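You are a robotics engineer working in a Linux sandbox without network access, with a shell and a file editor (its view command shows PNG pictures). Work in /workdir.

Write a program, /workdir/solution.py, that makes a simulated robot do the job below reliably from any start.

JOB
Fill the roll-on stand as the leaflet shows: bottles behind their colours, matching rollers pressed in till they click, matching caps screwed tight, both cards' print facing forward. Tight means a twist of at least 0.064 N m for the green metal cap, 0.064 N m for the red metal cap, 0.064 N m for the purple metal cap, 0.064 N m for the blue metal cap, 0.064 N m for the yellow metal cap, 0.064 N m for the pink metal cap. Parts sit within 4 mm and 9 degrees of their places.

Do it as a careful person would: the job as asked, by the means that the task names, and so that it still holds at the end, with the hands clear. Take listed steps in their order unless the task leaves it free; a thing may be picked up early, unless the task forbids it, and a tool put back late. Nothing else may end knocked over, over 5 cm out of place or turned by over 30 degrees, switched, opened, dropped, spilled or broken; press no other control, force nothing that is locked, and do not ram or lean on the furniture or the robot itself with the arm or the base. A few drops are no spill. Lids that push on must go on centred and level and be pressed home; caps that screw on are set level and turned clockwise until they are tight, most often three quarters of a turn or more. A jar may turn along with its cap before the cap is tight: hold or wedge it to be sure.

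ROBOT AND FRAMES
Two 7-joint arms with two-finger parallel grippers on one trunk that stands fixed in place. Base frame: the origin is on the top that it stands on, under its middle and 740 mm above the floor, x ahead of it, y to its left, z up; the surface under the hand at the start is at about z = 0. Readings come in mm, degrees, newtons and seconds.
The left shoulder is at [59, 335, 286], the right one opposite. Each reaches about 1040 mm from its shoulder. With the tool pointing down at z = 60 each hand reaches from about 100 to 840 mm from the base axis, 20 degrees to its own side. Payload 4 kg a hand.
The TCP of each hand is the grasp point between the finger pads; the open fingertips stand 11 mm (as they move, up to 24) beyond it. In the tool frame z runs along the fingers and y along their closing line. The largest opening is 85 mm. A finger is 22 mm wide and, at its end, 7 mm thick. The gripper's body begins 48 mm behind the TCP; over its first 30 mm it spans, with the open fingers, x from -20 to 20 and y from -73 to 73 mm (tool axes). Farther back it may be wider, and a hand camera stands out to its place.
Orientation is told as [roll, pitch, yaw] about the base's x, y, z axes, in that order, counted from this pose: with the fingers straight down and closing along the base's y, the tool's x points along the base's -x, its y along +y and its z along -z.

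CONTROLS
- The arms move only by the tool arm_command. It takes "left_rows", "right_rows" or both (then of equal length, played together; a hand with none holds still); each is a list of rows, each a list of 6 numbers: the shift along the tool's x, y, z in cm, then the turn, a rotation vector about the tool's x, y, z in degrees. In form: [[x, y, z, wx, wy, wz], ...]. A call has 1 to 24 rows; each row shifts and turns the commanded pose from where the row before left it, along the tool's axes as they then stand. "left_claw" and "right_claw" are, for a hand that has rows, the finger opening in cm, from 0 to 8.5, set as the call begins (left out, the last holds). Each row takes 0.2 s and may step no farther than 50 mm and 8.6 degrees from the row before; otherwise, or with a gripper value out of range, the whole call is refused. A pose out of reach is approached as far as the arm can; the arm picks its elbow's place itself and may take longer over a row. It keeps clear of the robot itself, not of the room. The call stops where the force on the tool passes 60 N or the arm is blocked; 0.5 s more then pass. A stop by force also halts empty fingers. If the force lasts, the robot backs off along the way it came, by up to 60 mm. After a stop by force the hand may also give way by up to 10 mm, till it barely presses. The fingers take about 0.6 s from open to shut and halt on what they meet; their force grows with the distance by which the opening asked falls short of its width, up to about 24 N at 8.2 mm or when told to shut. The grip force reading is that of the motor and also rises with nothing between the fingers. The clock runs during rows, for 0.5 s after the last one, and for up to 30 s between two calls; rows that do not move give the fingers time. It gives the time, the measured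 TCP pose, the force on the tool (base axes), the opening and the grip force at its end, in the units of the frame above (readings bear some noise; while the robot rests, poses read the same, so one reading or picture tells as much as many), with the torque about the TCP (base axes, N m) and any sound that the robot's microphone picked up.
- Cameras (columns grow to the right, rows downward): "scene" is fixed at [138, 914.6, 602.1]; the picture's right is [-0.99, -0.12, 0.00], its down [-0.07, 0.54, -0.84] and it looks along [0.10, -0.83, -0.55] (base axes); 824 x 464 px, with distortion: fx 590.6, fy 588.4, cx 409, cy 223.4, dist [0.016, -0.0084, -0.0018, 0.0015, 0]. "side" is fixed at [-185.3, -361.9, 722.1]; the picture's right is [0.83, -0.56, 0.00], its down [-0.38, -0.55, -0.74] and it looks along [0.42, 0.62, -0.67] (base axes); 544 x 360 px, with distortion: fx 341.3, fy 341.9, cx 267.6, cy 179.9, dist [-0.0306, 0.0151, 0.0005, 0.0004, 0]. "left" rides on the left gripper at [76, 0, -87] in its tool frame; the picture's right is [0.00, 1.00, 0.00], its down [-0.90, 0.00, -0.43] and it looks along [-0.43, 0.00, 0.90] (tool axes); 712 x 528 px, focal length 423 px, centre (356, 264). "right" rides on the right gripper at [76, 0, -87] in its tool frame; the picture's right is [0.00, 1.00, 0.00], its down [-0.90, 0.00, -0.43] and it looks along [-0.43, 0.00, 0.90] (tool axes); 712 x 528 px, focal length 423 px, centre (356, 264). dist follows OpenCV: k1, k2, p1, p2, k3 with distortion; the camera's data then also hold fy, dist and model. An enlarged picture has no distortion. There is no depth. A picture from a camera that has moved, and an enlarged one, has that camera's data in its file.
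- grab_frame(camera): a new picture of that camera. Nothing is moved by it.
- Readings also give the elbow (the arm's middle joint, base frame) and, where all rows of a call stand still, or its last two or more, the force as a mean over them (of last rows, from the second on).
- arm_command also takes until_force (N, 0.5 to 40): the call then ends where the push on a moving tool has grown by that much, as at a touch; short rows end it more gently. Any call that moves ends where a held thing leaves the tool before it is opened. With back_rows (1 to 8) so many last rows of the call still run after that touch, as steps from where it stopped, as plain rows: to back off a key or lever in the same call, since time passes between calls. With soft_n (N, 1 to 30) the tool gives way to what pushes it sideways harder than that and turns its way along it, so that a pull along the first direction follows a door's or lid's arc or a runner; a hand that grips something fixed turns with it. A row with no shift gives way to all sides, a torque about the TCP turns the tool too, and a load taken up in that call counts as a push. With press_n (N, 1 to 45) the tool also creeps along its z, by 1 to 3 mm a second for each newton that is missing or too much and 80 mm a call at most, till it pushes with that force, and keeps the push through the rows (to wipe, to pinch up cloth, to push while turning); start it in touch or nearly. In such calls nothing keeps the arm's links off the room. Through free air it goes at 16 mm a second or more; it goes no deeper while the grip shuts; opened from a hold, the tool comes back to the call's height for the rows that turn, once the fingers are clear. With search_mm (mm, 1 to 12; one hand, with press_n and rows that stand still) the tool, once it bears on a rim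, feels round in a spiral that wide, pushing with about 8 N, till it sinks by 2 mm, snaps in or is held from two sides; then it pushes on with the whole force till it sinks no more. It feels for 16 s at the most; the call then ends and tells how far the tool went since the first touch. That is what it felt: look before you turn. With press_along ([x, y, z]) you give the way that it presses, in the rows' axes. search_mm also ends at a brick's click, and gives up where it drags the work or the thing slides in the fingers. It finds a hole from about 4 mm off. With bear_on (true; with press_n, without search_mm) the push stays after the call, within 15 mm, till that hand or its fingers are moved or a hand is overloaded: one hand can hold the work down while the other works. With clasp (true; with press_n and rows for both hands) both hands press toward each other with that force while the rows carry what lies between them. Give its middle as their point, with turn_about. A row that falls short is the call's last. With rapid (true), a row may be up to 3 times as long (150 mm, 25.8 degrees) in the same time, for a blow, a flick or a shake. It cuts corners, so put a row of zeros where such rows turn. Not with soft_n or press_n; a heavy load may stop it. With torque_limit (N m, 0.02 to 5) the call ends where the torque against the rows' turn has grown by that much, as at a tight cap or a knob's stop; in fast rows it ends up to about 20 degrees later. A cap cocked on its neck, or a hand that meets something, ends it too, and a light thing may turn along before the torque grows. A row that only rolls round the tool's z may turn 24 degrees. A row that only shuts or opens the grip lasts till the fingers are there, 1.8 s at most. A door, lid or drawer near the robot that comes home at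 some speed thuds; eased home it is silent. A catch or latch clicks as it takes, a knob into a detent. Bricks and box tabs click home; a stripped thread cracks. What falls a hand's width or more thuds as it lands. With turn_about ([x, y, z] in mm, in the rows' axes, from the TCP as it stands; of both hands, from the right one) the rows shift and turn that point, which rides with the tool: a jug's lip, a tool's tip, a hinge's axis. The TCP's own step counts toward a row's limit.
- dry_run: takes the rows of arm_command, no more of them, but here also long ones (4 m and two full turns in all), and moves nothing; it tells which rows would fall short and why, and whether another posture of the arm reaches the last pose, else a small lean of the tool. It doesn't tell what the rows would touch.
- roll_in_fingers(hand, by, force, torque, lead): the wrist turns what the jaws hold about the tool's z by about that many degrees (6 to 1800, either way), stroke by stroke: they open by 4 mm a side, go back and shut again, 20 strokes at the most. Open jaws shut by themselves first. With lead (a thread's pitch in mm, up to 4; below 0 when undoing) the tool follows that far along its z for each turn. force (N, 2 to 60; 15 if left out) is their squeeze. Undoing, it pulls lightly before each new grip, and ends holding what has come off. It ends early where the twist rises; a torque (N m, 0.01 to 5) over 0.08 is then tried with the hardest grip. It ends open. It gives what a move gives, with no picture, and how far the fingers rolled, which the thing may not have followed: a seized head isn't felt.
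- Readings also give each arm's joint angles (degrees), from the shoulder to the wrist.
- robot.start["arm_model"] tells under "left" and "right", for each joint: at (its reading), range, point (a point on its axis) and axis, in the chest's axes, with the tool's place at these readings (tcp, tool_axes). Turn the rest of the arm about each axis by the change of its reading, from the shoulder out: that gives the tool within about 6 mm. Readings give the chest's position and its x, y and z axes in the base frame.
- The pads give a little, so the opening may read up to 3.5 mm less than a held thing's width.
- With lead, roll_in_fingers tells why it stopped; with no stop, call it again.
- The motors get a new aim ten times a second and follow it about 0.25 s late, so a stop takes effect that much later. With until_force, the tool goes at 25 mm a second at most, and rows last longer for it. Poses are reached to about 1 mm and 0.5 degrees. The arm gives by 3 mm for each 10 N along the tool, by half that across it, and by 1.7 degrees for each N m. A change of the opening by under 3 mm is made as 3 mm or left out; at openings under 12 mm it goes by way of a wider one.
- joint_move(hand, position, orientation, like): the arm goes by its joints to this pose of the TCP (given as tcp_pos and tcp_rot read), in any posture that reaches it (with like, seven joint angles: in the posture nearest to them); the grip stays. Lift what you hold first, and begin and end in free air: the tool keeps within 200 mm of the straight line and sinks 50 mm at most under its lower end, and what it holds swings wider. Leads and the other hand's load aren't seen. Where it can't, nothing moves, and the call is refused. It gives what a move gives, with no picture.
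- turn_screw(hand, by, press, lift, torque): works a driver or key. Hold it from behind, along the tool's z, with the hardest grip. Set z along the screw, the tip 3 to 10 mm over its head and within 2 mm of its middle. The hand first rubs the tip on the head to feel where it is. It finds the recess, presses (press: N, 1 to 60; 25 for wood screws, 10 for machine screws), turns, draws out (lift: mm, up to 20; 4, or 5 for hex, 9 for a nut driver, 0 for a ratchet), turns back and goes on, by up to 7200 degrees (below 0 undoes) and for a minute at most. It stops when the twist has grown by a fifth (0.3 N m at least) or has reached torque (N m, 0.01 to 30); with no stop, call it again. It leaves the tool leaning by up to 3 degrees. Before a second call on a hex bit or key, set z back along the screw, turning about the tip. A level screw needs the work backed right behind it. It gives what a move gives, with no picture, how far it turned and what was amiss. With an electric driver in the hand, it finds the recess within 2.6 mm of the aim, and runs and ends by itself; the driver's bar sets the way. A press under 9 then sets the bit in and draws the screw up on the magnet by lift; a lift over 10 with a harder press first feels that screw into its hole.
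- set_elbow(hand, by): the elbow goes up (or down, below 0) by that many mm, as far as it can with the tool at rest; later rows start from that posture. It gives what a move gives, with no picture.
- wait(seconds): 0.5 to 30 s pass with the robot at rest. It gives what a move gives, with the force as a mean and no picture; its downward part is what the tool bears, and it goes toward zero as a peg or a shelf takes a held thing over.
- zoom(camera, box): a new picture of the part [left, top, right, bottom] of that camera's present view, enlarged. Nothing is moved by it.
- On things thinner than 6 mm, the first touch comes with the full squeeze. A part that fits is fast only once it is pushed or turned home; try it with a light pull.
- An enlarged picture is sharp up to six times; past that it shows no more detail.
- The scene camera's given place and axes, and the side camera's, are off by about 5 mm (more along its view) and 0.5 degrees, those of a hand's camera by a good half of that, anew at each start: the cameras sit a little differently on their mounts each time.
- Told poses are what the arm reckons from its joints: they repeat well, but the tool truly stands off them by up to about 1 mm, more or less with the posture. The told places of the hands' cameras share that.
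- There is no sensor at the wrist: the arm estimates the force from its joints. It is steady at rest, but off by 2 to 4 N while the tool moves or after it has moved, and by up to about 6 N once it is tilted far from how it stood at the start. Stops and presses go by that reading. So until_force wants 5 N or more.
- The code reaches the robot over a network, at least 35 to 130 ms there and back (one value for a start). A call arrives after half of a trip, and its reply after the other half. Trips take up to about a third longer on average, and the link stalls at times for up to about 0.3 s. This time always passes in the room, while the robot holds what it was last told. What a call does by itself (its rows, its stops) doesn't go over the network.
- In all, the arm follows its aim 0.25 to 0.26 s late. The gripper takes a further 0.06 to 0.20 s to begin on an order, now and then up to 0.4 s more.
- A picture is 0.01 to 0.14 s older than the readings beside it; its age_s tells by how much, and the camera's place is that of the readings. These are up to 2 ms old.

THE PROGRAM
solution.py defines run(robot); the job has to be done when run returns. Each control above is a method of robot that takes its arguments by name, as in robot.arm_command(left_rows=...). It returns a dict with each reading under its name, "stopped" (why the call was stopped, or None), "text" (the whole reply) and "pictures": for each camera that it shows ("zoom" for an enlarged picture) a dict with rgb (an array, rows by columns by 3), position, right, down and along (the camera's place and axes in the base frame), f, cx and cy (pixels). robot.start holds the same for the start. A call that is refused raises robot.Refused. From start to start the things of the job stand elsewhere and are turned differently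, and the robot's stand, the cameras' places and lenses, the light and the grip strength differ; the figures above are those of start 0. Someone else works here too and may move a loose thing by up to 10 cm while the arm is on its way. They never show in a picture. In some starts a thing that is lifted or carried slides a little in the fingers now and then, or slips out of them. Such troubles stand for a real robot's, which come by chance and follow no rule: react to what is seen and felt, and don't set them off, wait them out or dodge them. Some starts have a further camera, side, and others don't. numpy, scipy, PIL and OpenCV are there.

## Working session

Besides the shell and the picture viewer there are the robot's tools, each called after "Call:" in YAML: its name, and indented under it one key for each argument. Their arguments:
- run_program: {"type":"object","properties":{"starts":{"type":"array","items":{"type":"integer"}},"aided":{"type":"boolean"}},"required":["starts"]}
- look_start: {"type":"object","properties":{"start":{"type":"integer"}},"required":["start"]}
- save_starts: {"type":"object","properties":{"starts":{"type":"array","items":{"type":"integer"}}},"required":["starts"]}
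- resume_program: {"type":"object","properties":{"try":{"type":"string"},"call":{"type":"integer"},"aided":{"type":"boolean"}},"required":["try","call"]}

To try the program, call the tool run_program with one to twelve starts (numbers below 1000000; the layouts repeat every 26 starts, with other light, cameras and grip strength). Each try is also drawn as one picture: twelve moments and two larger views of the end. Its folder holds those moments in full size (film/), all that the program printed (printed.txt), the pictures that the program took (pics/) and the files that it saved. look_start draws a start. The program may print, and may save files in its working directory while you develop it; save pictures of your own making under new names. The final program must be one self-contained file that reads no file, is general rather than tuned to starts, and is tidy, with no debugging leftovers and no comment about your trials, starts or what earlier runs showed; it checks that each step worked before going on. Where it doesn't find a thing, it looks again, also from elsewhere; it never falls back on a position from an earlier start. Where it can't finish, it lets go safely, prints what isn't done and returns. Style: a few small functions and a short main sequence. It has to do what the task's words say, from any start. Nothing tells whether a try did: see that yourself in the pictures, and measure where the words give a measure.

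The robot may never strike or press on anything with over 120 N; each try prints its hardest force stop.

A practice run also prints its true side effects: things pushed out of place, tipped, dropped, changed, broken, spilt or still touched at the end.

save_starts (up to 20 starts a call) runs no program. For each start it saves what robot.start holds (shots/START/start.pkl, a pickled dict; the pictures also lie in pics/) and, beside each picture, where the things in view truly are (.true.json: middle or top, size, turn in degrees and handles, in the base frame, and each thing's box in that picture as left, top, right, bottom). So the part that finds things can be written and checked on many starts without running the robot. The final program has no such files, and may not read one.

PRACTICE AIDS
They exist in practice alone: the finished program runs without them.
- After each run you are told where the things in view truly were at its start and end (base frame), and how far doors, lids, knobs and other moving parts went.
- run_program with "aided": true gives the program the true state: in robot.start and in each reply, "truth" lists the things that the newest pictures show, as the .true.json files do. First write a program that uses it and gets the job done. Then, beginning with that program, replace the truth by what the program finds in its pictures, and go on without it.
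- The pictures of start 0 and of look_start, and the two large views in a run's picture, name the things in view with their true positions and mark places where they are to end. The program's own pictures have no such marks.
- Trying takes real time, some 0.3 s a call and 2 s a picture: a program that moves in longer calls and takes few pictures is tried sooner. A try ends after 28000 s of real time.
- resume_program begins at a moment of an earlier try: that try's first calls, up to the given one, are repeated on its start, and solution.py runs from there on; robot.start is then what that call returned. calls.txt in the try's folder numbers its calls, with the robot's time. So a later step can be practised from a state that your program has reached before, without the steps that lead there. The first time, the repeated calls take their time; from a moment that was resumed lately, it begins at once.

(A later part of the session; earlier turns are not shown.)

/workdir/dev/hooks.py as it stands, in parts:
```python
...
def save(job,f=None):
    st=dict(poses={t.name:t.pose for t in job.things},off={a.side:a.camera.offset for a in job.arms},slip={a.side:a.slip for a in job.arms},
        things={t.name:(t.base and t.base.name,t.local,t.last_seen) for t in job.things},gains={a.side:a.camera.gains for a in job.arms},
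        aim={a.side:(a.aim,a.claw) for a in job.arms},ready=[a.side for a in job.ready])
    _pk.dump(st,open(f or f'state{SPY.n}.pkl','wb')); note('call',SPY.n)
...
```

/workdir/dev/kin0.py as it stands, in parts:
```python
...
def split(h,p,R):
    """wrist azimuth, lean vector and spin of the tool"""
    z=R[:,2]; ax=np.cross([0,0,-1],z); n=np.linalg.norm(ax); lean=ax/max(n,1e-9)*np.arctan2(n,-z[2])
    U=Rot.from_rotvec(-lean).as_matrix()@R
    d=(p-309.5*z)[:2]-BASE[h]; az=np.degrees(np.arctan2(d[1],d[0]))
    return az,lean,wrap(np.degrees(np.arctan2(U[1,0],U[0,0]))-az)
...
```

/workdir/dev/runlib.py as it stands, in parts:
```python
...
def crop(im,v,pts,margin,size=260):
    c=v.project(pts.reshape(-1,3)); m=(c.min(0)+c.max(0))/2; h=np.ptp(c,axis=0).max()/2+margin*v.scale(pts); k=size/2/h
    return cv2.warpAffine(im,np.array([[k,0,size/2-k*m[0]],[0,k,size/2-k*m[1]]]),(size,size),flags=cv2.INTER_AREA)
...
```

Call:
run_program:
  starts: [136,137,138,139,140,141,142,143,144,145,146,147]

```text
start 136: the program ran to its end; ended at 1602 s after 1277 calls; force stops 0; side effects: none; picture: runs/043_start136/film.png
truly, at the start (base frame, mm): roll-on stand middle [265.0, 99.0, 16.0], turned -46.0 degrees; green roll-on bottle middle [304.0, 226.0, 34.0], turned -104.0 degrees; red roll-on bottle middle [547.0, 279.0, 34.0], turned -105.0 degrees; purple roll-on bottle middle [301.0, 338.0, 34.0], turned -126.0 degrees; blue roll-on bottle middle [402.0, 211.0, 34.0], turned -127.0 degrees; yellow roll-on bottle middle [227.0, 299.0, 34.0], turned -98.0 degrees; pink roll-on bottle middle [377.0, 163.0, 34.0], turned -61.0 degrees; header card middle [498.0, 141.0, 80.0], turned -118.0 degrees; price card middle [468.0, 157.0, 32.0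], turned -118.0 degrees; green roller insert middle [68.0, 134.0, 6.0], turned 2.0 degrees; red roller insert middle [277.0, -72.0, 6.0], turned 36.0 degrees; purple roller insert middle [296.0, -35.0, 6.0], turned -99.0 degrees; blue roller insert middle [388.0, 29.0, 6.0], turned -138.0 degrees; yellow roller insert middle [340.0, 252.0, 6.0], turned 148.0 degrees; pink roller insert middle [356.0, -21.0, 6.0], turned -44.0 degrees; green metal cap middle [-3.0, 127.0, 15.0], turned -172.0 degrees
truly, at the end (base frame, mm): roll-on stand middle [262.0, 99.0, 16.0], turned -47.0 degrees; green roll-on bottle middle [248.0, 151.0, 42.0], turned -142.0 degrees; red roll-on bottle middle [281.0, 116.0, 42.0], turned -142.0 degrees; purple roll-on bottle middle [314.0, 81.0, 42.0], turned -141.0 degrees; blue roll-on bottle middle [213.0, 119.0, 42.0], turned -141.0 degrees; yellow roll-on bottle middle [246.0, 84.0, 42.0], turned -141.0 degrees; pink roll-on bottle middle [278.0, 48.0, 42.0], turned -51.0 degrees; header card middle [303.0, 135.0, 83.0], turned -47.0 degrees; price card middle [218.0, 58.0, 35.0], turned -47.0 degrees; green roller insert middle [248.0, 151.0, 78.0], turned 61.0 degrees; red roller insert middle [281.0, 116.0, 78.0], turned -66.0 degrees; purple roller insert middle [314.0, 81.0, 78.0], turned 101.0 degrees; blue roller insert middle [213.0, 119.0, 78.0], turned -155.0 degrees; yellow roller insert middle [246.0, 84.0, 78.0], turned 120.0 degrees; pink roller insert middle [278.0, 48.0, 78.0], turned 115.0 degrees; green metal cap middle [248.0, 151.0, 80.0], turned -163.0 degrees

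start 137: the program ran to its end; ended at 1603 s after 1300 calls; force stops 0; side effects: none; picture: runs/043_start137/film.png
truly, at the start (base frame, mm): roll-on stand middle [228.0, 176.0, 16.0], turned -90.0 degrees; green roll-on bottle middle [378.0, 241.0, 34.0], turned -124.0 degrees; red roll-on bottle middle [153.0, 394.0, 34.0], turned -71.0 degrees; purple roll-on bottle middle [257.0, 402.0, 34.0], turned -9.0 degrees; blue roll-on bottle middle [274.0, 304.0, 34.0], turned -76.0 degrees; yellow roll-on bottle middle [75.0, 173.0, 34.0], turned -58.0 degrees; pink roll-on bottle middle [237.0, 365.0, 34.0], turned -89.0 degrees; header card middle [425.0, 363.0, 80.0], turned -115.0 degrees; price card middle [395.0, 377.0, 32.0], turned -115.0 degrees; green roller insert middle [163.0, 35.0, 6.0], turned 67.0 degrees; red roller insert middle [255.0, 60.0, 6.0], turned 134.0 degrees; purple roller insert middle [110.0, -171.0, 6.0], turned -41.0 degrees; blue roller insert middle [346.0, 97.0, 6.0], turned -18.0 degrees; yellow roller insert middle [305.0, -210.0, 6.0], turned -177.0 degrees; pink roller insert middle [101.0, -25.0, 6.0], turned -15.0 degrees; green metal cap middle [105.0, -99.0, 15.0], turned -67.0 degrees
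truly, at the end (base frame, mm): roll-on stand middle [234.0, 179.0, 16.0], turned -91.0 degrees; green roll-on bottle middle [260.0, 227.0, 42.0], turned 175.0 degrees; red roll-on bottle middle [260.0, 179.0, 42.0], turned -95.0 degrees; purple roll-on bottle middle [260.0, 130.0, 42.0], turned -4.0 degrees; blue roll-on bottle middle [212.0, 227.0, 42.0], turned -94.0 degrees; yellow roll-on bottle middle [212.0, 179.0, 42.0], turned -5.0 degrees; pink roll-on bottle middle [211.0, 131.0, 42.0], turned 175.0 degrees; header card middle [291.0, 178.0, 83.0], turned -91.0 degrees; price card middle [174.0, 179.0, 35.0], turned -91.0 degrees; green roller insert middle [260.0, 227.0, 78.0], turned 116.0 degrees; red roller insert middle [260.0, 179.0, 78.0], turned -127.0 degrees; purple roller insert middle [260.0, 130.0, 78.0], turned 135.0 degrees; blue roller insert middle [212.0, 227.0, 78.0], turned -21.0 degrees; yellow roller insert middle [212.0, 179.0, 78.0], turned 173.0 degrees; pink roller insert middle [211.0, 131.0, 78.0], turned -64.0 degrees; green metal cap middle [260.0, 227.0, 80.0], turned -128.0 degrees

start 138: the program ran to its end; ended at 1593 s after 1267 calls; force stops 0; side effects: none; picture: runs/043_start138/film.png
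truly, at the start (base frame, mm): roll-on stand middle [269.0, 192.0, 16.0], turned -47.0 degrees; green roll-on bottle middle [378.0, 141.0, 34.0], turned -142.0 degrees; red roll-on bottle middle [440.0, 317.0, 34.0], turned 126.0 degrees; purple roll-on bottle middle [351.0, 327.0, 34.0], turned -114.0 degrees; blue roll-on bottle middle [308.0, 417.0, 34.0], turned -152.0 degrees; yellow roll-on bottle middle [216.0, 295.0, 34.0], turned -126.0 degrees; pink roll-on bottle middle [367.0, 264.0, 34.0], turned -79.0 degrees; header card middle [492.0, 191.0, 80.0], turned -132.0 degrees; price card middle [466.0, 214.0, 32.0], turned -132.0 degrees; green roller insert middle [124.0, 179.0, 6.0], turned 0.0 degrees; red roller insert middle [41.0, 105.0, 6.0], turned 160.0 degrees; purple roller insert middle [147.0, -147.0, 6.0], turned 143.0 degrees; blue roller insert middle [200.0, -181.0, 6.0], turned 73.0 degrees; yellow roller insert middle [275.0, 41.0, 6.0], turned -101.0 degrees; pink roller insert middle [-51.0, 84.0, 6.0], turned 108.0 degrees; green metal cap middle [70.0, 71.0, 15.0], turned -125.0 degrees
truly, at the end (base frame, mm): roll-on stand middle [268.0, 193.0, 16.0], turned -48.0 degrees; green roll-on bottle middle [255.0, 246.0, 42.0], turned -143.0 degrees; red roll-on bottle middle [287.0, 210.0, 42.0], turned 128.0 degrees; purple roll-on bottle middle [319.0, 175.0, 42.0], turned -52.0 degrees; blue roll-on bottle middle [219.0, 214.0, 42.0], turned -142.0 degrees; yellow roll-on bottle middle [251.0, 178.0, 42.0], turned -141.0 degrees; pink roll-on bottle middle [283.0, 143.0, 42.0], turned -52.0 degrees; header card middle [308.0, 230.0, 83.0], turned -48.0 degrees; price card middle [223.0, 153.0, 35.0], turned -48.0 degrees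; green roller insert middle [255.0, 246.0, 78.0], turned 115.0 degrees; red roller insert middle [287.0, 210.0, 78.0], turned 107.0 degrees; blue roller insert middle [219.0, 214.0, 78.0], turned 171.0 degrees; yellow roller insert middle [251.0, 178.0, 78.0], turned -158.0 degrees; green metal cap middle [255.0, 246.0, 80.0], turned -116.0 degrees; red metal cap middle [287.0, 210.0, 80.0], turned -166.0 degrees; purple metal cap middle [319.0, 175.0, 80.0], turned -174.0 degrees

start 139: the program ran to its end; ended at 1702 s after 1382 calls; force stops 0; side effects: none; picture: runs/043_start139/film.png
truly, at the start (base frame, mm): roll-on stand middle [311.0, -309.0, 16.0], turned -89.0 degrees; green roll-on bottle middle [296.0, -159.0, 34.0], turned -70.0 degrees; red roll-on bottle middle [381.0, -137.0, 34.0], turned -126.0 degrees; purple roll-on bottle middle [115.0, -203.0, 34.0], turned -95.0 degrees; blue roll-on bottle middle [177.0, -100.0, 34.0], turned -82.0 degrees; yellow roll-on bottle middle [125.0, -245.0, 34.0], turned -61.0 degrees; pink roll-on bottle middle [177.0, -240.0, 34.0], turned -7.0 degrees; header card middle [524.0, -153.0, 80.0], turned -112.0 degrees; price card middle [492.0, -140.0, 32.0], turned -112.0 degrees; green roller insert middle [338.0, -605.0, 6.0], turned -172.0 degrees; red roller insert middle [427.0, -360.0, 6.0], turned -8.0 degrees; purple roller insert middle [76.0, -470.0, 6.0], turned -150.0 degrees; blue roller insert middle [175.0, -341.0, 6.0], turned -50.0 degrees; yellow roller insert middle [164.0, -582.0, 6.0], turned -5.0 degrees; pink roller insert middle [223.0, -676.0, 6.0], turned 61.0 degrees; green metal cap middle [203.0, -494.0, 15.0], turned -88.0 degrees
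truly, at the end (base frame, mm): roll-on stand middle [311.0, -305.0, 16.0], turned -90.0 degrees; green roll-on bottle middle [337.0, -257.0, 42.0], turned -94.0 degrees; red roll-on bottle middle [337.0, -305.0, 42.0], turned 175.0 degrees; purple roll-on bottle middle [337.0, -353.0, 42.0], turned -4.0 degrees; blue roll-on bottle middle [289.0, -257.0, 42.0], turned -94.0 degrees; yellow roll-on bottle middle [289.0, -305.0, 42.0], turned -4.0 degrees; pink roll-on bottle middle [289.0, -353.0, 42.0], turned -4.0 degrees; header card middle [368.0, -305.0, 83.0], turned -90.0 degrees; price card middle [251.0, -305.0, 35.0], turned -90.0 degrees; red roller insert middle [337.0, -305.0, 78.0], turned -142.0 degrees; green metal cap middle [337.0, -257.0, 80.0], turned -48.0 degrees; red metal cap middle [337.0, -305.0, 80.0], turned -159.0 degrees; purple metal cap middle [337.0, -353.0, 80.0], turned 138.0 degrees; blue metal cap middle [289.0, -257.0, 80.0], turned -91.0 degrees; yellow metal cap middle [289.0, -305.0, 80.0], turned -131.0 degrees; pink metal cap middle [289.0, -353.0, 80.0], turned -84.0 degrees

start 140: the program ran to its end; ended at 2050 s after 1524 calls; force stops 0; side effects: none; picture: runs/043_start140/film.png
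truly, at the start (base frame, mm): roll-on stand middle [282.0, -322.0, 16.0], turned -71.0 degrees; green roll-on bottle middle [326.0, -190.0, 34.0], turned -99.0 degrees; red roll-on bottle middle [189.0, -101.0, 34.0], turned -89.0 degrees; purple roll-on bottle middle [139.0, -153.0, 34.0], turned -85.0 degrees; blue roll-on bottle middle [147.0, -89.0, 34.0], turned -75.0 degrees; yellow roll-on bottle middle [162.0, -232.0, 34.0], turned -63.0 degrees; pink roll-on bottle middle [268.0, -153.0, 34.0], turned -52.0 degrees; header card middle [464.0, -224.0, 80.0], turned -84.0 degrees; price card middle [430.0, -227.0, 32.0], turned -84.0 degrees; green roller insert middle [393.0, -631.0, 6.0], turned -174.0 degrees; red roller insert middle [470.0, -352.0, 6.0], turned -14.0 degrees; purple roller insert middle [311.0, -651.0, 6.0], turned -35.0 degrees; blue roller insert middle [476.0, -419.0, 6.0], turned 162.0 degrees; yellow roller insert middle [473.0, -505.0, 6.0], turned 179.0 degrees; pink roller insert middle [205.0, -448.0, 6.0], turned -37.0 degrees; green metal cap middle [186.0, -496.0, 15.0], turned -122.0 degrees
truly, at the end (base frame, mm): roll-on stand middle [284.0, -321.0, 16.0], turned -72.0 degrees; green roll-on bottle middle [294.0, -267.0, 42.0], turned -77.0 degrees; red roll-on bottle middle [309.0, -313.0, 42.0], turned -77.0 degrees; purple roll-on bottle middle [324.0, -359.0, 42.0], turned -77.0 degrees; blue roll-on bottle middle [249.0, -282.0, 42.0], turned -77.0 degrees; yellow roll-on bottle middle [263.0, -327.0, 42.0], turned -77.0 degrees; pink roll-on bottle middle [278.0, -373.0, 42.0], turned -77.0 degrees; header card middle [339.0, -304.0, 83.0], turned -72.0 degrees; price card middle [227.0, -338.0, 35.0],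 turned -72.0 degrees; green roller insert middle [294.0, -267.0, 78.0], turned -134.0 degrees; red roller insert middle [309.0, -313.0, 78.0], turned -125.0 degrees; purple roller insert middle [324.0, -359.0, 78.0], turned -155.0 degrees; blue roller insert middle [249.0, -282.0, 78.0], turned 62.0 degrees; yellow roller insert middle [263.0, -327.0, 78.0], turned 156.0 degrees; pink roller insert middle [278.0, -373.0, 78.0], turned -62.0 degrees; green metal cap middle [294.0, -267.0, 80.0], turned -154.0 degrees

start 141: the program ran to its end; ended at 1848 s after 1466 calls; force stops 0; side effects: none; picture: runs/043_start141/film.png
truly, at the start (base frame, mm): roll-on stand middle [264.0, 241.0, 16.0], turned -138.0 degrees; green roll-on bottle middle [417.0, 271.0, 34.0], turned 41.0 degrees; red roll-on bottle middle [508.0, 362.0, 34.0], turned -132.0 degrees; purple roll-on bottle middle [309.0, 430.0, 34.0], turned 130.0 degrees; blue roll-on bottle middle [453.0, 432.0, 34.0], turned -116.0 degrees; yellow roll-on bottle middle [339.0, 363.0, 34.0], turned -132.0 degrees; pink roll-on bottle middle [436.0, 348.0, 34.0], turned -125.0 degrees; header card middle [530.0, 240.0, 80.0], turned -145.0 degrees; price card middle [511.0, 268.0, 32.0], turned -145.0 degrees; green roller insert middle [146.0, 317.0, 6.0], turned 100.0 degrees; red roller insert middle [431.0, 168.0, 6.0], turned -143.0 degrees; purple roller insert middle [333.0, 150.0, 6.0], turned 109.0 degrees; blue roller insert middle [362.0, 116.0, 6.0], turned 79.0 degrees; yellow roller insert middle [276.0, 82.0, 6.0], turned 31.0 degrees; pink roller insert middle [416.0, 105.0, 6.0], turned 49.0 degrees; green metal cap middle [-9.0, 93.0, 15.0], turned -164.0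 degrees
truly, at the end (base frame, mm): roll-on stand middle [267.0, 238.0, 16.0], turned -138.0 degrees; green roll-on bottle middle [320.0, 251.0, 42.0], turned 38.0 degrees; red roll-on bottle middle [284.0, 219.0, 42.0], turned -142.0 degrees; purple roll-on bottle middle [248.0, 187.0, 42.0], turned 127.0 degrees; blue roll-on bottle middle [288.0, 287.0, 42.0], turned -52.0 degrees; yellow roll-on bottle middle [252.0, 255.0, 42.0], turned -143.0 degrees; pink roll-on bottle middle [216.0, 223.0, 42.0], turned -53.0 degrees; header card middle [303.0, 197.0, 83.0], turned -138.0 degrees; price card middle [226.0, 283.0, 35.0], turned -138.0 degrees; green roller insert middle [320.0, 251.0, 78.0], turned 95.0 degrees; red roller insert middle [284.0, 219.0, 78.0], turned -140.0 degrees; purple roller insert middle [248.0, 187.0, 78.0], turned -124.0 degrees; blue roller insert middle [288.0, 287.0, 78.0], turned 111.0 degrees; yellow roller insert middle [252.0, 255.0, 78.0], turned 112.0 degrees; pink roller insert middle [216.0, 223.0, 78.0], turned -102.0 degrees; green metal cap middle [320.0, 251.0, 80.0], turned -59.0 degrees

start 142: the program ran to its end; ended at 1667 s after 1332 calls; force stops 0; side effects: none; picture: runs/043_start142/film.png
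truly, at the start (base frame, mm): roll-on stand middle [293.0, 142.0, 16.0], turned -90.0 degrees; green roll-on bottle middle [336.0, 267.0, 34.0], turned -75.0 degrees; red roll-on bottle middle [264.0, 418.0, 34.0], turned -79.0 degrees; purple roll-on bottle middle [110.0, 246.0, 34.0], turned -54.0 degrees; blue roll-on bottle middle [198.0, 398.0, 34.0], turned -85.0 degrees; yellow roll-on bottle middle [216.0, 309.0, 34.0], turned -92.0 degrees; pink roll-on bottle middle [194.0, 216.0, 34.0], turned 24.0 degrees; header card middle [355.0, 377.0, 80.0], turned -93.0 degrees; price card middle [321.0, 379.0, 32.0], turned -93.0 degrees; green roller insert middle [348.0, -173.0, 6.0], turned -103.0 degrees; red roller insert middle [326.0, 31.0, 6.0], turned 30.0 degrees; purple roller insert middle [123.0, -167.0, 6.0], turned 82.0 degrees; blue roller insert middle [249.0, 260.0, 6.0], turned -17.0 degrees; yellow roller insert middle [199.0, 59.0, 6.0], turned -19.0 degrees; pink roller insert middle [151.0, 55.0, 6.0], turned -123.0 degrees; green metal cap middle [112.0, -58.0, 15.0], turned -63.0 degrees
truly, at the end (base frame, mm): roll-on stand middle [295.0, 145.0, 16.0], turned -91.0 degrees; green roll-on bottle middle [322.0, 193.0, 42.0], turned -95.0 degrees; red roll-on bottle middle [321.0, 145.0, 42.0], turned -95.0 degrees; purple roll-on bottle middle [320.0, 97.0, 42.0], turned -5.0 degrees; blue roll-on bottle middle [274.0, 194.0, 42.0], turned -95.0 degrees; yellow roll-on bottle middle [273.0, 146.0, 42.0], turned -95.0 degrees; pink roll-on bottle middle [272.0, 98.0, 42.0], turned -5.0 degrees; header card middle [352.0, 145.0, 83.0], turned -91.0 degrees; price card middle [235.0, 146.0, 35.0], turned -91.0 degrees; green roller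 insert middle [322.0, 193.0, 78.0], turned 132.0 degrees; red roller insert middle [321.0, 145.0, 78.0], turned 97.0 degrees; purple roller insert middle [320.0, 97.0, 78.0], turned -5.0 degrees; yellow roller insert middle [273.0, 146.0, 78.0], turned -147.0 degrees; pink roller insert middle [272.0, 98.0, 78.0], turned 111.0 degrees; green metal cap middle [322.0, 193.0, 80.0], turned -136.0 degrees; red metal cap middle [321.0, 145.0, 80.0], turned -138.0 degrees

start 143: the program ran to its end; ended at 1540 s after 1245 calls; force stops 0; side effects: none; picture: runs/043_start143/film.png
truly, at the start (base frame, mm): roll-on stand middle [255.0, 247.0, 16.0], turned -113.0 degrees; green roll-on bottle middle [404.0, 292.0, 34.0], turned -118.0 degrees; red roll-on bottle middle [492.0, 361.0, 34.0], turned -152.0 degrees; purple roll-on bottle middle [325.0, 427.0, 34.0], turned -87.0 degrees; blue roll-on bottle middle [371.0, 401.0, 34.0], turned -148.0 degrees; yellow roll-on bottle middle [325.0, 371.0, 34.0], turned -135.0 degrees; pink roll-on bottle middle [420.0, 332.0, 34.0], turned -37.0 degrees; header card middle [537.0, 251.0, 80.0], turned -109.0 degrees; price card middle [505.0, 262.0, 32.0], turned -109.0 degrees; green roller insert middle [23.0, 150.0, 6.0], turned -133.0 degrees; red roller insert middle [381.0, 159.0, 6.0], turned -3.0 degrees; purple roller insert middle [-37.0, 200.0, 6.0], turned 173.0 degrees; blue roller insert middle [119.0, -47.0, 6.0], turned -10.0 degrees; yellow roller insert middle [300.0, 85.0, 6.0], turned -153.0 degrees; pink roller insert middle [323.0, 37.0, 6.0], turned -67.0 degrees; green metal cap middle [36.0, 193.0, 15.0], turned -159.0 degrees
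truly, at the end (base frame, mm): roll-on stand middle [258.0, 245.0, 16.0], turned -113.0 degrees; green roll-on bottle middle [301.0, 279.0, 42.0], turned -118.0 degrees; red roll-on bottle middle [282.0, 235.0, 42.0], turned 152.0 degrees; purple roll-on bottle middle [262.0, 191.0, 42.0], turned -118.0 degrees; blue roll-on bottle middle [257.0, 298.0, 42.0], turned -118.0 degrees; yellow roll-on bottle middle [238.0, 254.0, 42.0], turned -118.0 degrees; pink roll-on bottle middle [218.0, 210.0, 42.0], turned -27.0 degrees; header card middle [308.0, 224.0, 83.0], turned -114.0 degrees; price card middle [203.0, 270.0, 35.0], turned -113.0 degrees; green roller insert middle [301.0, 279.0, 78.0], turned -35.0 degrees; red roller insert middle [282.0, 235.0, 78.0], turned -115.0 degrees; purple roller insert middle [262.0, 191.0, 78.0], turned -133.0 degrees; blue roller insert middle [257.0, 298.0, 78.0], turned 92.0 degrees; yellow roller insert middle [238.0, 254.0, 78.0], turned -160.0 degrees; pink roller insert middle [218.0, 210.0, 78.0], turned 170.0 degrees; green metal cap middle [301.0, 279.0, 80.0], turned -163.0 degrees

start 144: the program ran to its end; ended at 1598 s after 1211 calls; force stops 0; side effects: none; picture: runs/043_start144/film.png
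truly, at the start (base frame, mm): roll-on stand middle [242.0, 116.0, 16.0], turned -80.0 degrees; green roll-on bottle middle [139.0, 284.0, 34.0], turned -112.0 degrees; red roll-on bottle middle [291.0, 434.0, 34.0], turned 85.0 degrees; purple roll-on bottle middle [276.0, 269.0, 34.0], turned -69.0 degrees; blue roll-on bottle middle [233.0, 416.0, 34.0], turned -91.0 degrees; yellow roll-on bottle middle [182.0, 243.0, 34.0], turned 146.0 degrees; pink roll-on bottle middle [159.0, 376.0, 34.0], turned -83.0 degrees; header card middle [385.0, 306.0, 80.0], turned -94.0 degrees; price card middle [351.0, 309.0, 32.0], turned -94.0 degrees; green roller insert middle [407.0, -62.0, 6.0], turned 139.0 degrees; red roller insert middle [128.0, -85.0, 6.0], turned -24.0 degrees; purple roller insert middle [103.0, -44.0, 6.0], turned 152.0 degrees; blue roller insert middle [167.0, -234.0, 6.0], turned -132.0 degrees; yellow roller insert middle [132.0, 136.0, 6.0], turned 150.0 degrees; pink roller insert middle [357.0, 67.0, 6.0], turned 174.0 degrees; green metal cap middle [306.0, -160.0, 15.0], turned -107.0 degrees
truly, at the end (base frame, mm): roll-on stand middle [275.0, 152.0, 16.0], turned -89.0 degrees; green roll-on bottle middle [300.0, 200.0, 42.0], turned -93.0 degrees; red roll-on bottle middle [301.0, 152.0, 42.0], turned -3.0 degrees; purple roll-on bottle middle [302.0, 104.0, 42.0], turned -93.0 degrees; blue roll-on bottle middle [252.0, 199.0, 42.0], turned 178.0 degrees; yellow roll-on bottle middle [253.0, 151.0, 42.0], turned 177.0 degrees; pink roll-on bottle middle [254.0, 103.0, 42.0], turned 177.0 degrees; header card middle [332.0, 154.0, 83.0], turned -89.0 degrees; price card middle [215.0, 150.0, 35.0], turned -89.0 degrees; red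 roller insert middle [301.0, 152.0, 78.0], turned 127.0 degrees; purple roller insert middle [302.0, 104.0, 78.0], turned 152.0 degrees; blue roller insert middle [252.0, 199.0, 78.0], turned 117.0 degrees; pink roller insert middle [254.0, 103.0, 78.0], turned -167.0 degrees; green metal cap middle [300.0, 200.0, 80.0], turned -77.0 degrees; red metal cap middle [301.0, 152.0, 80.0], turned -30.0 degrees; purple metal cap middle [302.0, 104.0, 80.0], turned -86.0 degrees

start 145: the program ran to its end; ended at 1578 s after 1308 calls; force stops 0; side effects: none; picture: runs/043_start145/film.png
truly, at the start (base frame, mm): roll-on stand middle [256.0, 233.0, 16.0], turned -160.0 degrees; green roll-on bottle middle [409.0, 189.0, 34.0], turned -156.0 degrees; red roll-on bottle middle [494.0, 402.0, 34.0], turned -122.0 degrees; purple roll-on bottle middle [280.0, 468.0, 34.0], turned -115.0 degrees; blue roll-on bottle middle [433.0, 458.0, 34.0], turned 117.0 degrees; yellow roll-on bottle middle [321.0, 392.0, 34.0], turned -142.0 degrees; pink roll-on bottle middle [425.0, 354.0, 34.0], turned -110.0 degrees; header card middle [562.0, 242.0, 80.0], turned -143.0 degrees; price card middle [541.0, 270.0, 32.0], turned -143.0 degrees; green roller insert middle [287.0, -66.0, 6.0], turned 36.0 degrees; red roller insert middle [296.0, 86.0, 6.0], turned -36.0 degrees; purple roller insert middle [129.0, -121.0, 6.0], turned 50.0 degrees; blue roller insert middle [140.0, 23.0, 6.0], turned -32.0 degrees; yellow roller insert middle [461.0, 172.0, 6.0], turned -113.0 degrees; pink roller insert middle [292.0, 39.0, 6.0], turned 25.0 degrees; green metal cap middle [-23.0, 123.0, 15.0], turned -131.0 degrees
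truly, at the end (base frame, mm): roll-on stand middle [257.0, 228.0, 16.0], turned -160.0 degrees; green roll-on bottle middle [311.0, 219.0, 42.0], turned -164.0 degrees; red roll-on bottle middle [266.0, 203.0, 42.0], turned -164.0 degrees; purple roll-on bottle middle [220.0, 187.0, 42.0], turned -164.0 degrees; blue roll-on bottle middle [294.0, 265.0, 42.0], turned 105.0 degrees; yellow roll-on bottle middle [249.0, 248.0, 42.0], turned -164.0 degrees; pink roll-on bottle middle [204.0, 232.0, 42.0], turned -74.0 degrees; header card middle [277.0, 174.0, 83.0], turned -160.0 degrees; price card middle [237.0, 284.0, 35.0], turned -160.0 degrees; green roller insert middle [311.0, 219.0, 78.0], turned 106.0 degrees; red roller insert middle [266.0, 203.0, 78.0], turned -150.0 degrees; purple roller insert middle [220.0, 187.0, 78.0], turned 150.0 degrees; blue roller insert middle [294.0, 265.0, 78.0], turned -27.0 degrees; yellow roller insert middle [249.0, 248.0, 78.0], turned -121.0 degrees; pink roller insert middle [204.0, 232.0, 78.0], turned -119.0 degrees; green metal cap middle [311.0, 219.0, 80.0], turned -137.0 degrees

start 146: the program ran to its end; ended at 1819 s after 1372 calls; force stops 0; side effects: none; picture: runs/043_start146/film.png
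truly, at the start (base frame, mm): roll-on stand middle [254.0, 198.0, 16.0], turned -127.0 degrees; green roll-on bottle middle [414.0, 303.0, 34.0], turned -113.0 degrees; red roll-on bottle middle [461.0, 401.0, 34.0], turned -136.0 degrees; purple roll-on bottle middle [303.0, 463.0, 34.0], turned -122.0 degrees; blue roll-on bottle middle [442.0, 469.0, 34.0], turned -106.0 degrees; yellow roll-on bottle middle [196.0, 319.0, 34.0], turned -53.0 degrees; pink roll-on bottle middle [373.0, 427.0, 34.0], turned -138.0 degrees; header card middle [528.0, 259.0, 80.0], turned -110.0 degrees; price card middle [496.0, 271.0, 32.0], turned -110.0 degrees; green roller insert middle [133.0, -63.0, 6.0], turned -101.0 degrees; red roller insert middle [150.0, 350.0, 6.0], turned -18.0 degrees; purple roller insert middle [293.0, -45.0, 6.0], turned -109.0 degrees; blue roller insert middle [356.0, 85.0, 6.0], turned 12.0 degrees; yellow roller insert middle [57.0, 182.0, 6.0], turned 156.0 degrees; pink roller insert middle [82.0, -13.0, 6.0], turned -15.0 degrees; green metal cap middle [22.0, 160.0, 9.0], turned -32.0 degrees
truly, at the end (base frame, mm): roll-on stand middle [256.0, 195.0, 16.0], turned -127.0 degrees; green roll-on bottle middle [305.0, 218.0, 42.0], turned -131.0 degrees; red roll-on bottle middle [276.0, 180.0, 42.0], turned -131.0 degrees; purple roll-on bottle middle [247.0, 141.0, 42.0], turned -132.0 degrees; blue roll-on bottle middle [267.0, 247.0, 42.0], turned -42.0 degrees; yellow roll-on bottle middle [238.0, 209.0, 42.0], turned -42.0 degrees; pink roll-on bottle middle [209.0, 170.0, 42.0], turned -132.0 degrees; header card middle [300.0, 162.0, 83.0], turned -127.0 degrees; price card middle [208.0, 232.0, 35.0], turned -127.0 degrees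; green roller insert middle [305.0, 218.0, 78.0], turned -148.0 degrees; red roller insert middle [276.0, 180.0, 78.0], turned -99.0 degrees; purple roller insert middle [247.0, 141.0, 78.0], turned -160.0 degrees; blue roller insert middle [267.0, 247.0, 78.0], turned 91.0 degrees; yellow roller insert middle [238.0, 209.0, 78.0], turned 128.0 degrees; pink roller insert middle [209.0, 170.0, 78.0], turned -144.0 degrees; green metal cap middle [305.0, 218.0, 80.0], turned -171.0 degrees

start 147: the program ran to its end; ended at 1557 s after 1263 calls; force stops 0; side effects: none; picture: runs/043_start147/film.png
truly, at the start (base frame, mm): roll-on stand middle [250.0, -342.0, 16.0], turned -87.0 degrees; green roll-on bottle middle [291.0, -224.0, 34.0], turned -96.0 degrees; red roll-on bottle middle [239.0, -211.0, 34.0], turned -77.0 degrees; purple roll-on bottle middle [101.0, -178.0, 34.0], turned -71.0 degrees; blue roll-on bottle middle [94.0, -105.0, 34.0], turned 84.0 degrees; yellow roll-on bottle middle [144.0, -291.0, 34.0], turned -87.0 degrees; pink roll-on bottle middle [180.0, -224.0, 34.0], turned -93.0 degrees; header card middle [409.0, -260.0, 80.0], turned -90.0 degrees; price card middle [375.0, -260.0, 32.0], turned -90.0 degrees; green roller insert middle [358.0, -378.0, 6.0], turned -163.0 degrees; red roller insert middle [122.0, -613.0, 6.0], turned 40.0 degrees; purple roller insert middle [417.0, -435.0, 6.0], turned 84.0 degrees; blue roller insert middle [426.0, -521.0, 6.0], turned 136.0 degrees; yellow roller insert middle [260.0, -680.0, 6.0], turned 148.0 degrees; pink roller insert middle [404.0, -604.0, 6.0], turned -36.0 degrees; green metal cap middle [170.0, -645.0, 9.0], turned 121.0 degrees
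truly, at the end (base frame, mm): roll-on stand middle [252.0, -341.0, 16.0], turned -87.0 degrees; green roll-on bottle middle [275.0, -292.0, 42.0], turned -92.0 degrees; red roll-on bottle middle [278.0, -340.0, 42.0], turned -2.0 degrees; purple roll-on bottle middle [280.0, -388.0, 42.0], turned -2.0 degrees; blue roll-on bottle middle [227.0, -294.0, 42.0], turned 88.0 degrees; yellow roll-on bottle middle [230.0, -342.0, 42.0], turned 178.0 degrees; pink roll-on bottle middle [232.0, -390.0, 42.0], turned -92.0 degrees; header card middle [307.0, -338.0, 83.0], turned -87.0 degrees; price card middle [192.0, -343.0, 35.0], turned -87.0 degrees; green roller insert middle [275.0, -292.0, 78.0], turned -30.0 degrees; red roller insert middle [278.0, -340.0, 78.0], turned -43.0 degrees; purple roller insert middle [280.0, -388.0, 78.0], turned -125.0 degrees; blue roller insert middle [227.0, -294.0, 78.0], turned -33.0 degrees; yellow roller insert middle [230.0, -342.0, 78.0], turned 165.0 degrees; pink roller insert middle [232.0, -390.0, 78.0], turned -167.0 degrees; green metal cap middle [275.0, -292.0, 80.0], turned 37.0 degrees
```

```bash
cd /workdir; md5sum solution.py; ls runs | tail -15; ls runs/043_start144 runs/043_start144/film
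```

```text
f76b80a9d72c4e3dc89466a537c0a3dd  solution.py
041_start125
041_start132
042_start132
043_start136
043_start137
043_start138
043_start139
043_start140
043_start141
043_start142
043_start143
043_start144
043_start145
043_start146
043_start147
runs/043_start144:
calls.txt
film
film.png
pics
printed.txt
solution.py

runs/043_start144/film:
00_0s.png
01_52s.png
02_92s.png
03_160s.png
04_249s.png
05_394s.png
06_542s.png
07_746s.png
08_917s.png
09_1130s.png
10_1327s.png
11_1598s.png
```

```bash
cd /workdir; cat runs/043_start144/printed.txt | head -40; python3 -c "
from PIL import Image
import glob
fs=sorted(glob.glob('runs/043_start*/film/11_*.png'))
ims=[Image.open(f) for f in fs]
print([i.size for i in ims])
print(Image.open('runs/043_start144/film.png').size)
"; ls runs/043_start144/pics | tail -12
```

```text
[(640, 400), (640, 400), (640, 400), (640, 400), (640, 400), (640, 400), (640, 400), (640, 400), (640, 400), (640, 400), (640, 400), (640, 400)]
(1280, 1000)
977_zoom.json
977_zoom.png
981_zoom.json
981_zoom.png
984_zoom.json
984_zoom.png
987_zoom.json
987_zoom.png
990_zoom.json
990_zoom.png
997_zoom.json
997_zoom.png
```

View /workdir/runs/043_start144/film.png

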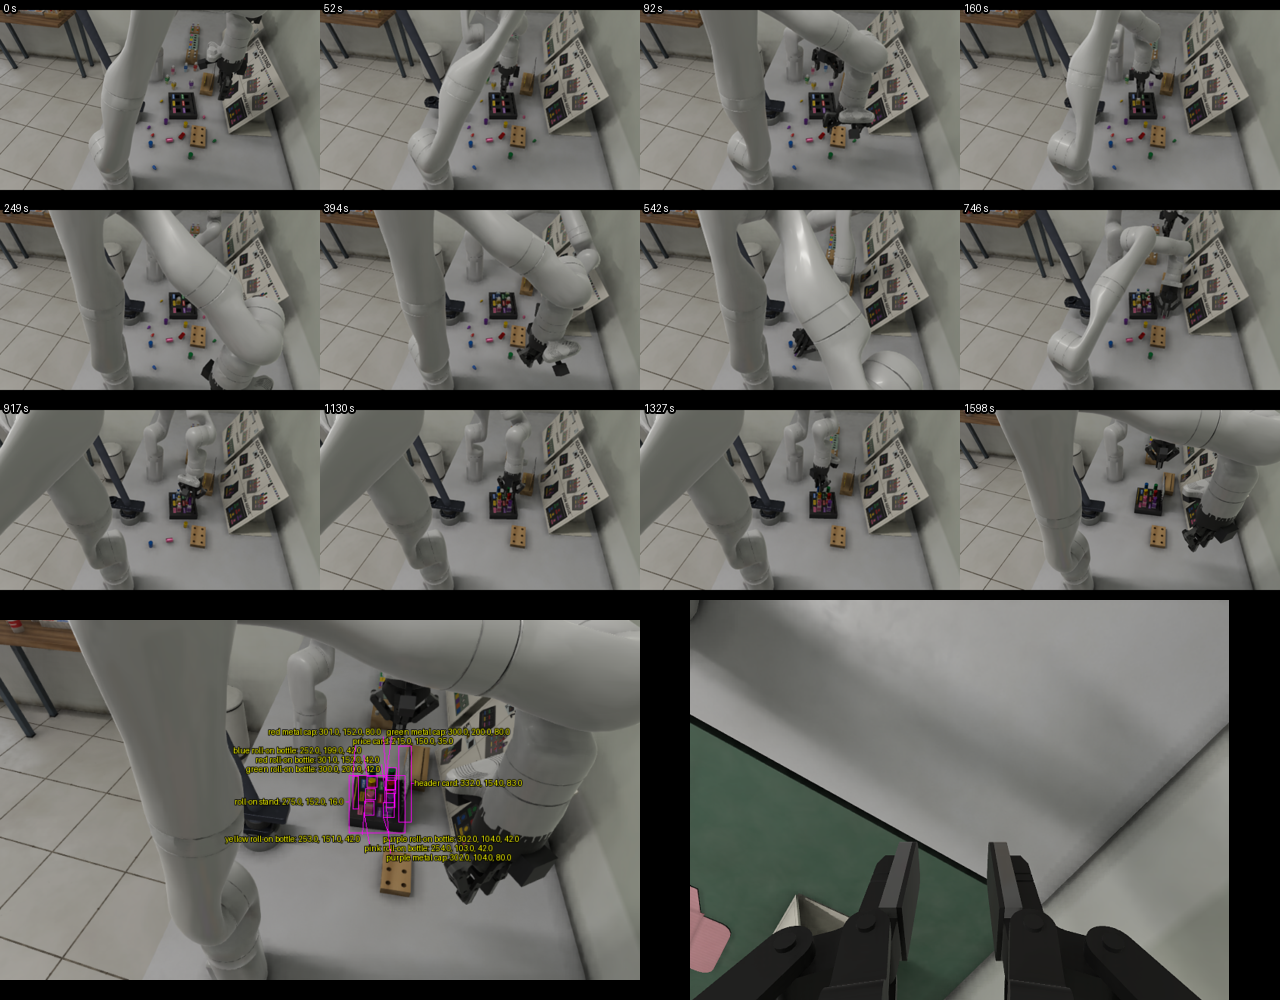

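```bash
cd /workdir; python3 -c "
from PIL import Image, ImageDraw
import glob
fs=sorted(glob.glob('runs/043_start144/film/*.png'))
W=Image.new('RGB',(4*400,3*400))
for i,f in enumerate(fs):
    im=Image.open(f).crop((300,120,460,280)).resize((400,400),Image.LANCZOS)
    d=ImageDraw.Draw(im); d.text((4,4),f.split('/')[-1],fill='yellow')
    W.paste(im,((i%4)*400,(i//4)*400))
W.save('/tmp/f144.png')
"; head -30 runs/043_start144/calls.txt | cut -c1-160; tail -22 runs/043_start144/calls.txt | cut -c1-160
```

```text
1 1.5 s arm_command
2 2.5 s joint_move
3 3.9 s arm_command
4 7.0 s joint_move
5 7.3 s dry_run
6 9.2 s arm_command
7 9.4 s zoom
8 9.6 s zoom
9 9.8 s zoom
10 9.9 s zoom
11 10.5 s dry_run
12 12.4 s arm_command
13 12.6 s zoom
14 12.7 s zoom
15 12.9 s zoom
16 13.1 s zoom
17 13.7 s dry_run
18 20.0 s arm_command
19 22.2 s arm_command
20 24.4 s set_elbow
21 24.5 s dry_run
22 26.1 s arm_command
23 26.2 s zoom
24 26.4 s zoom
25 26.6 s zoom
26 26.7 s zoom
27 27.3 s dry_run
28 31.9 s arm_command
29 32.0 s zoom
30 32.2 s zoom
1190 1577.1 s arm_command
1191 1577.9 s arm_command
1192 1578.8 s arm_command
1193 1579.7 s arm_command
1194 1580.5 s arm_command
1195 1581.4 s arm_command
1196 1582.3 s arm_command
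1197 1583.2 s arm_command
1198 1584.6 s arm_command
1199 1585.7 s arm_command
1200 1587.0 s arm_command
1201 1588.9 s arm_command
1202 1589.8 s arm_command
1203 1590.7 s arm_command
1204 1591.5 s arm_command
1205 1592.4 s arm_command
1206 1593.2 s arm_command
1207 1594.3 s arm_command
1208 1594.4 s dry_run
1209 1595.9 s arm_command
1210 1596.1 s dry_run
1211 1598.4 s arm_command
```

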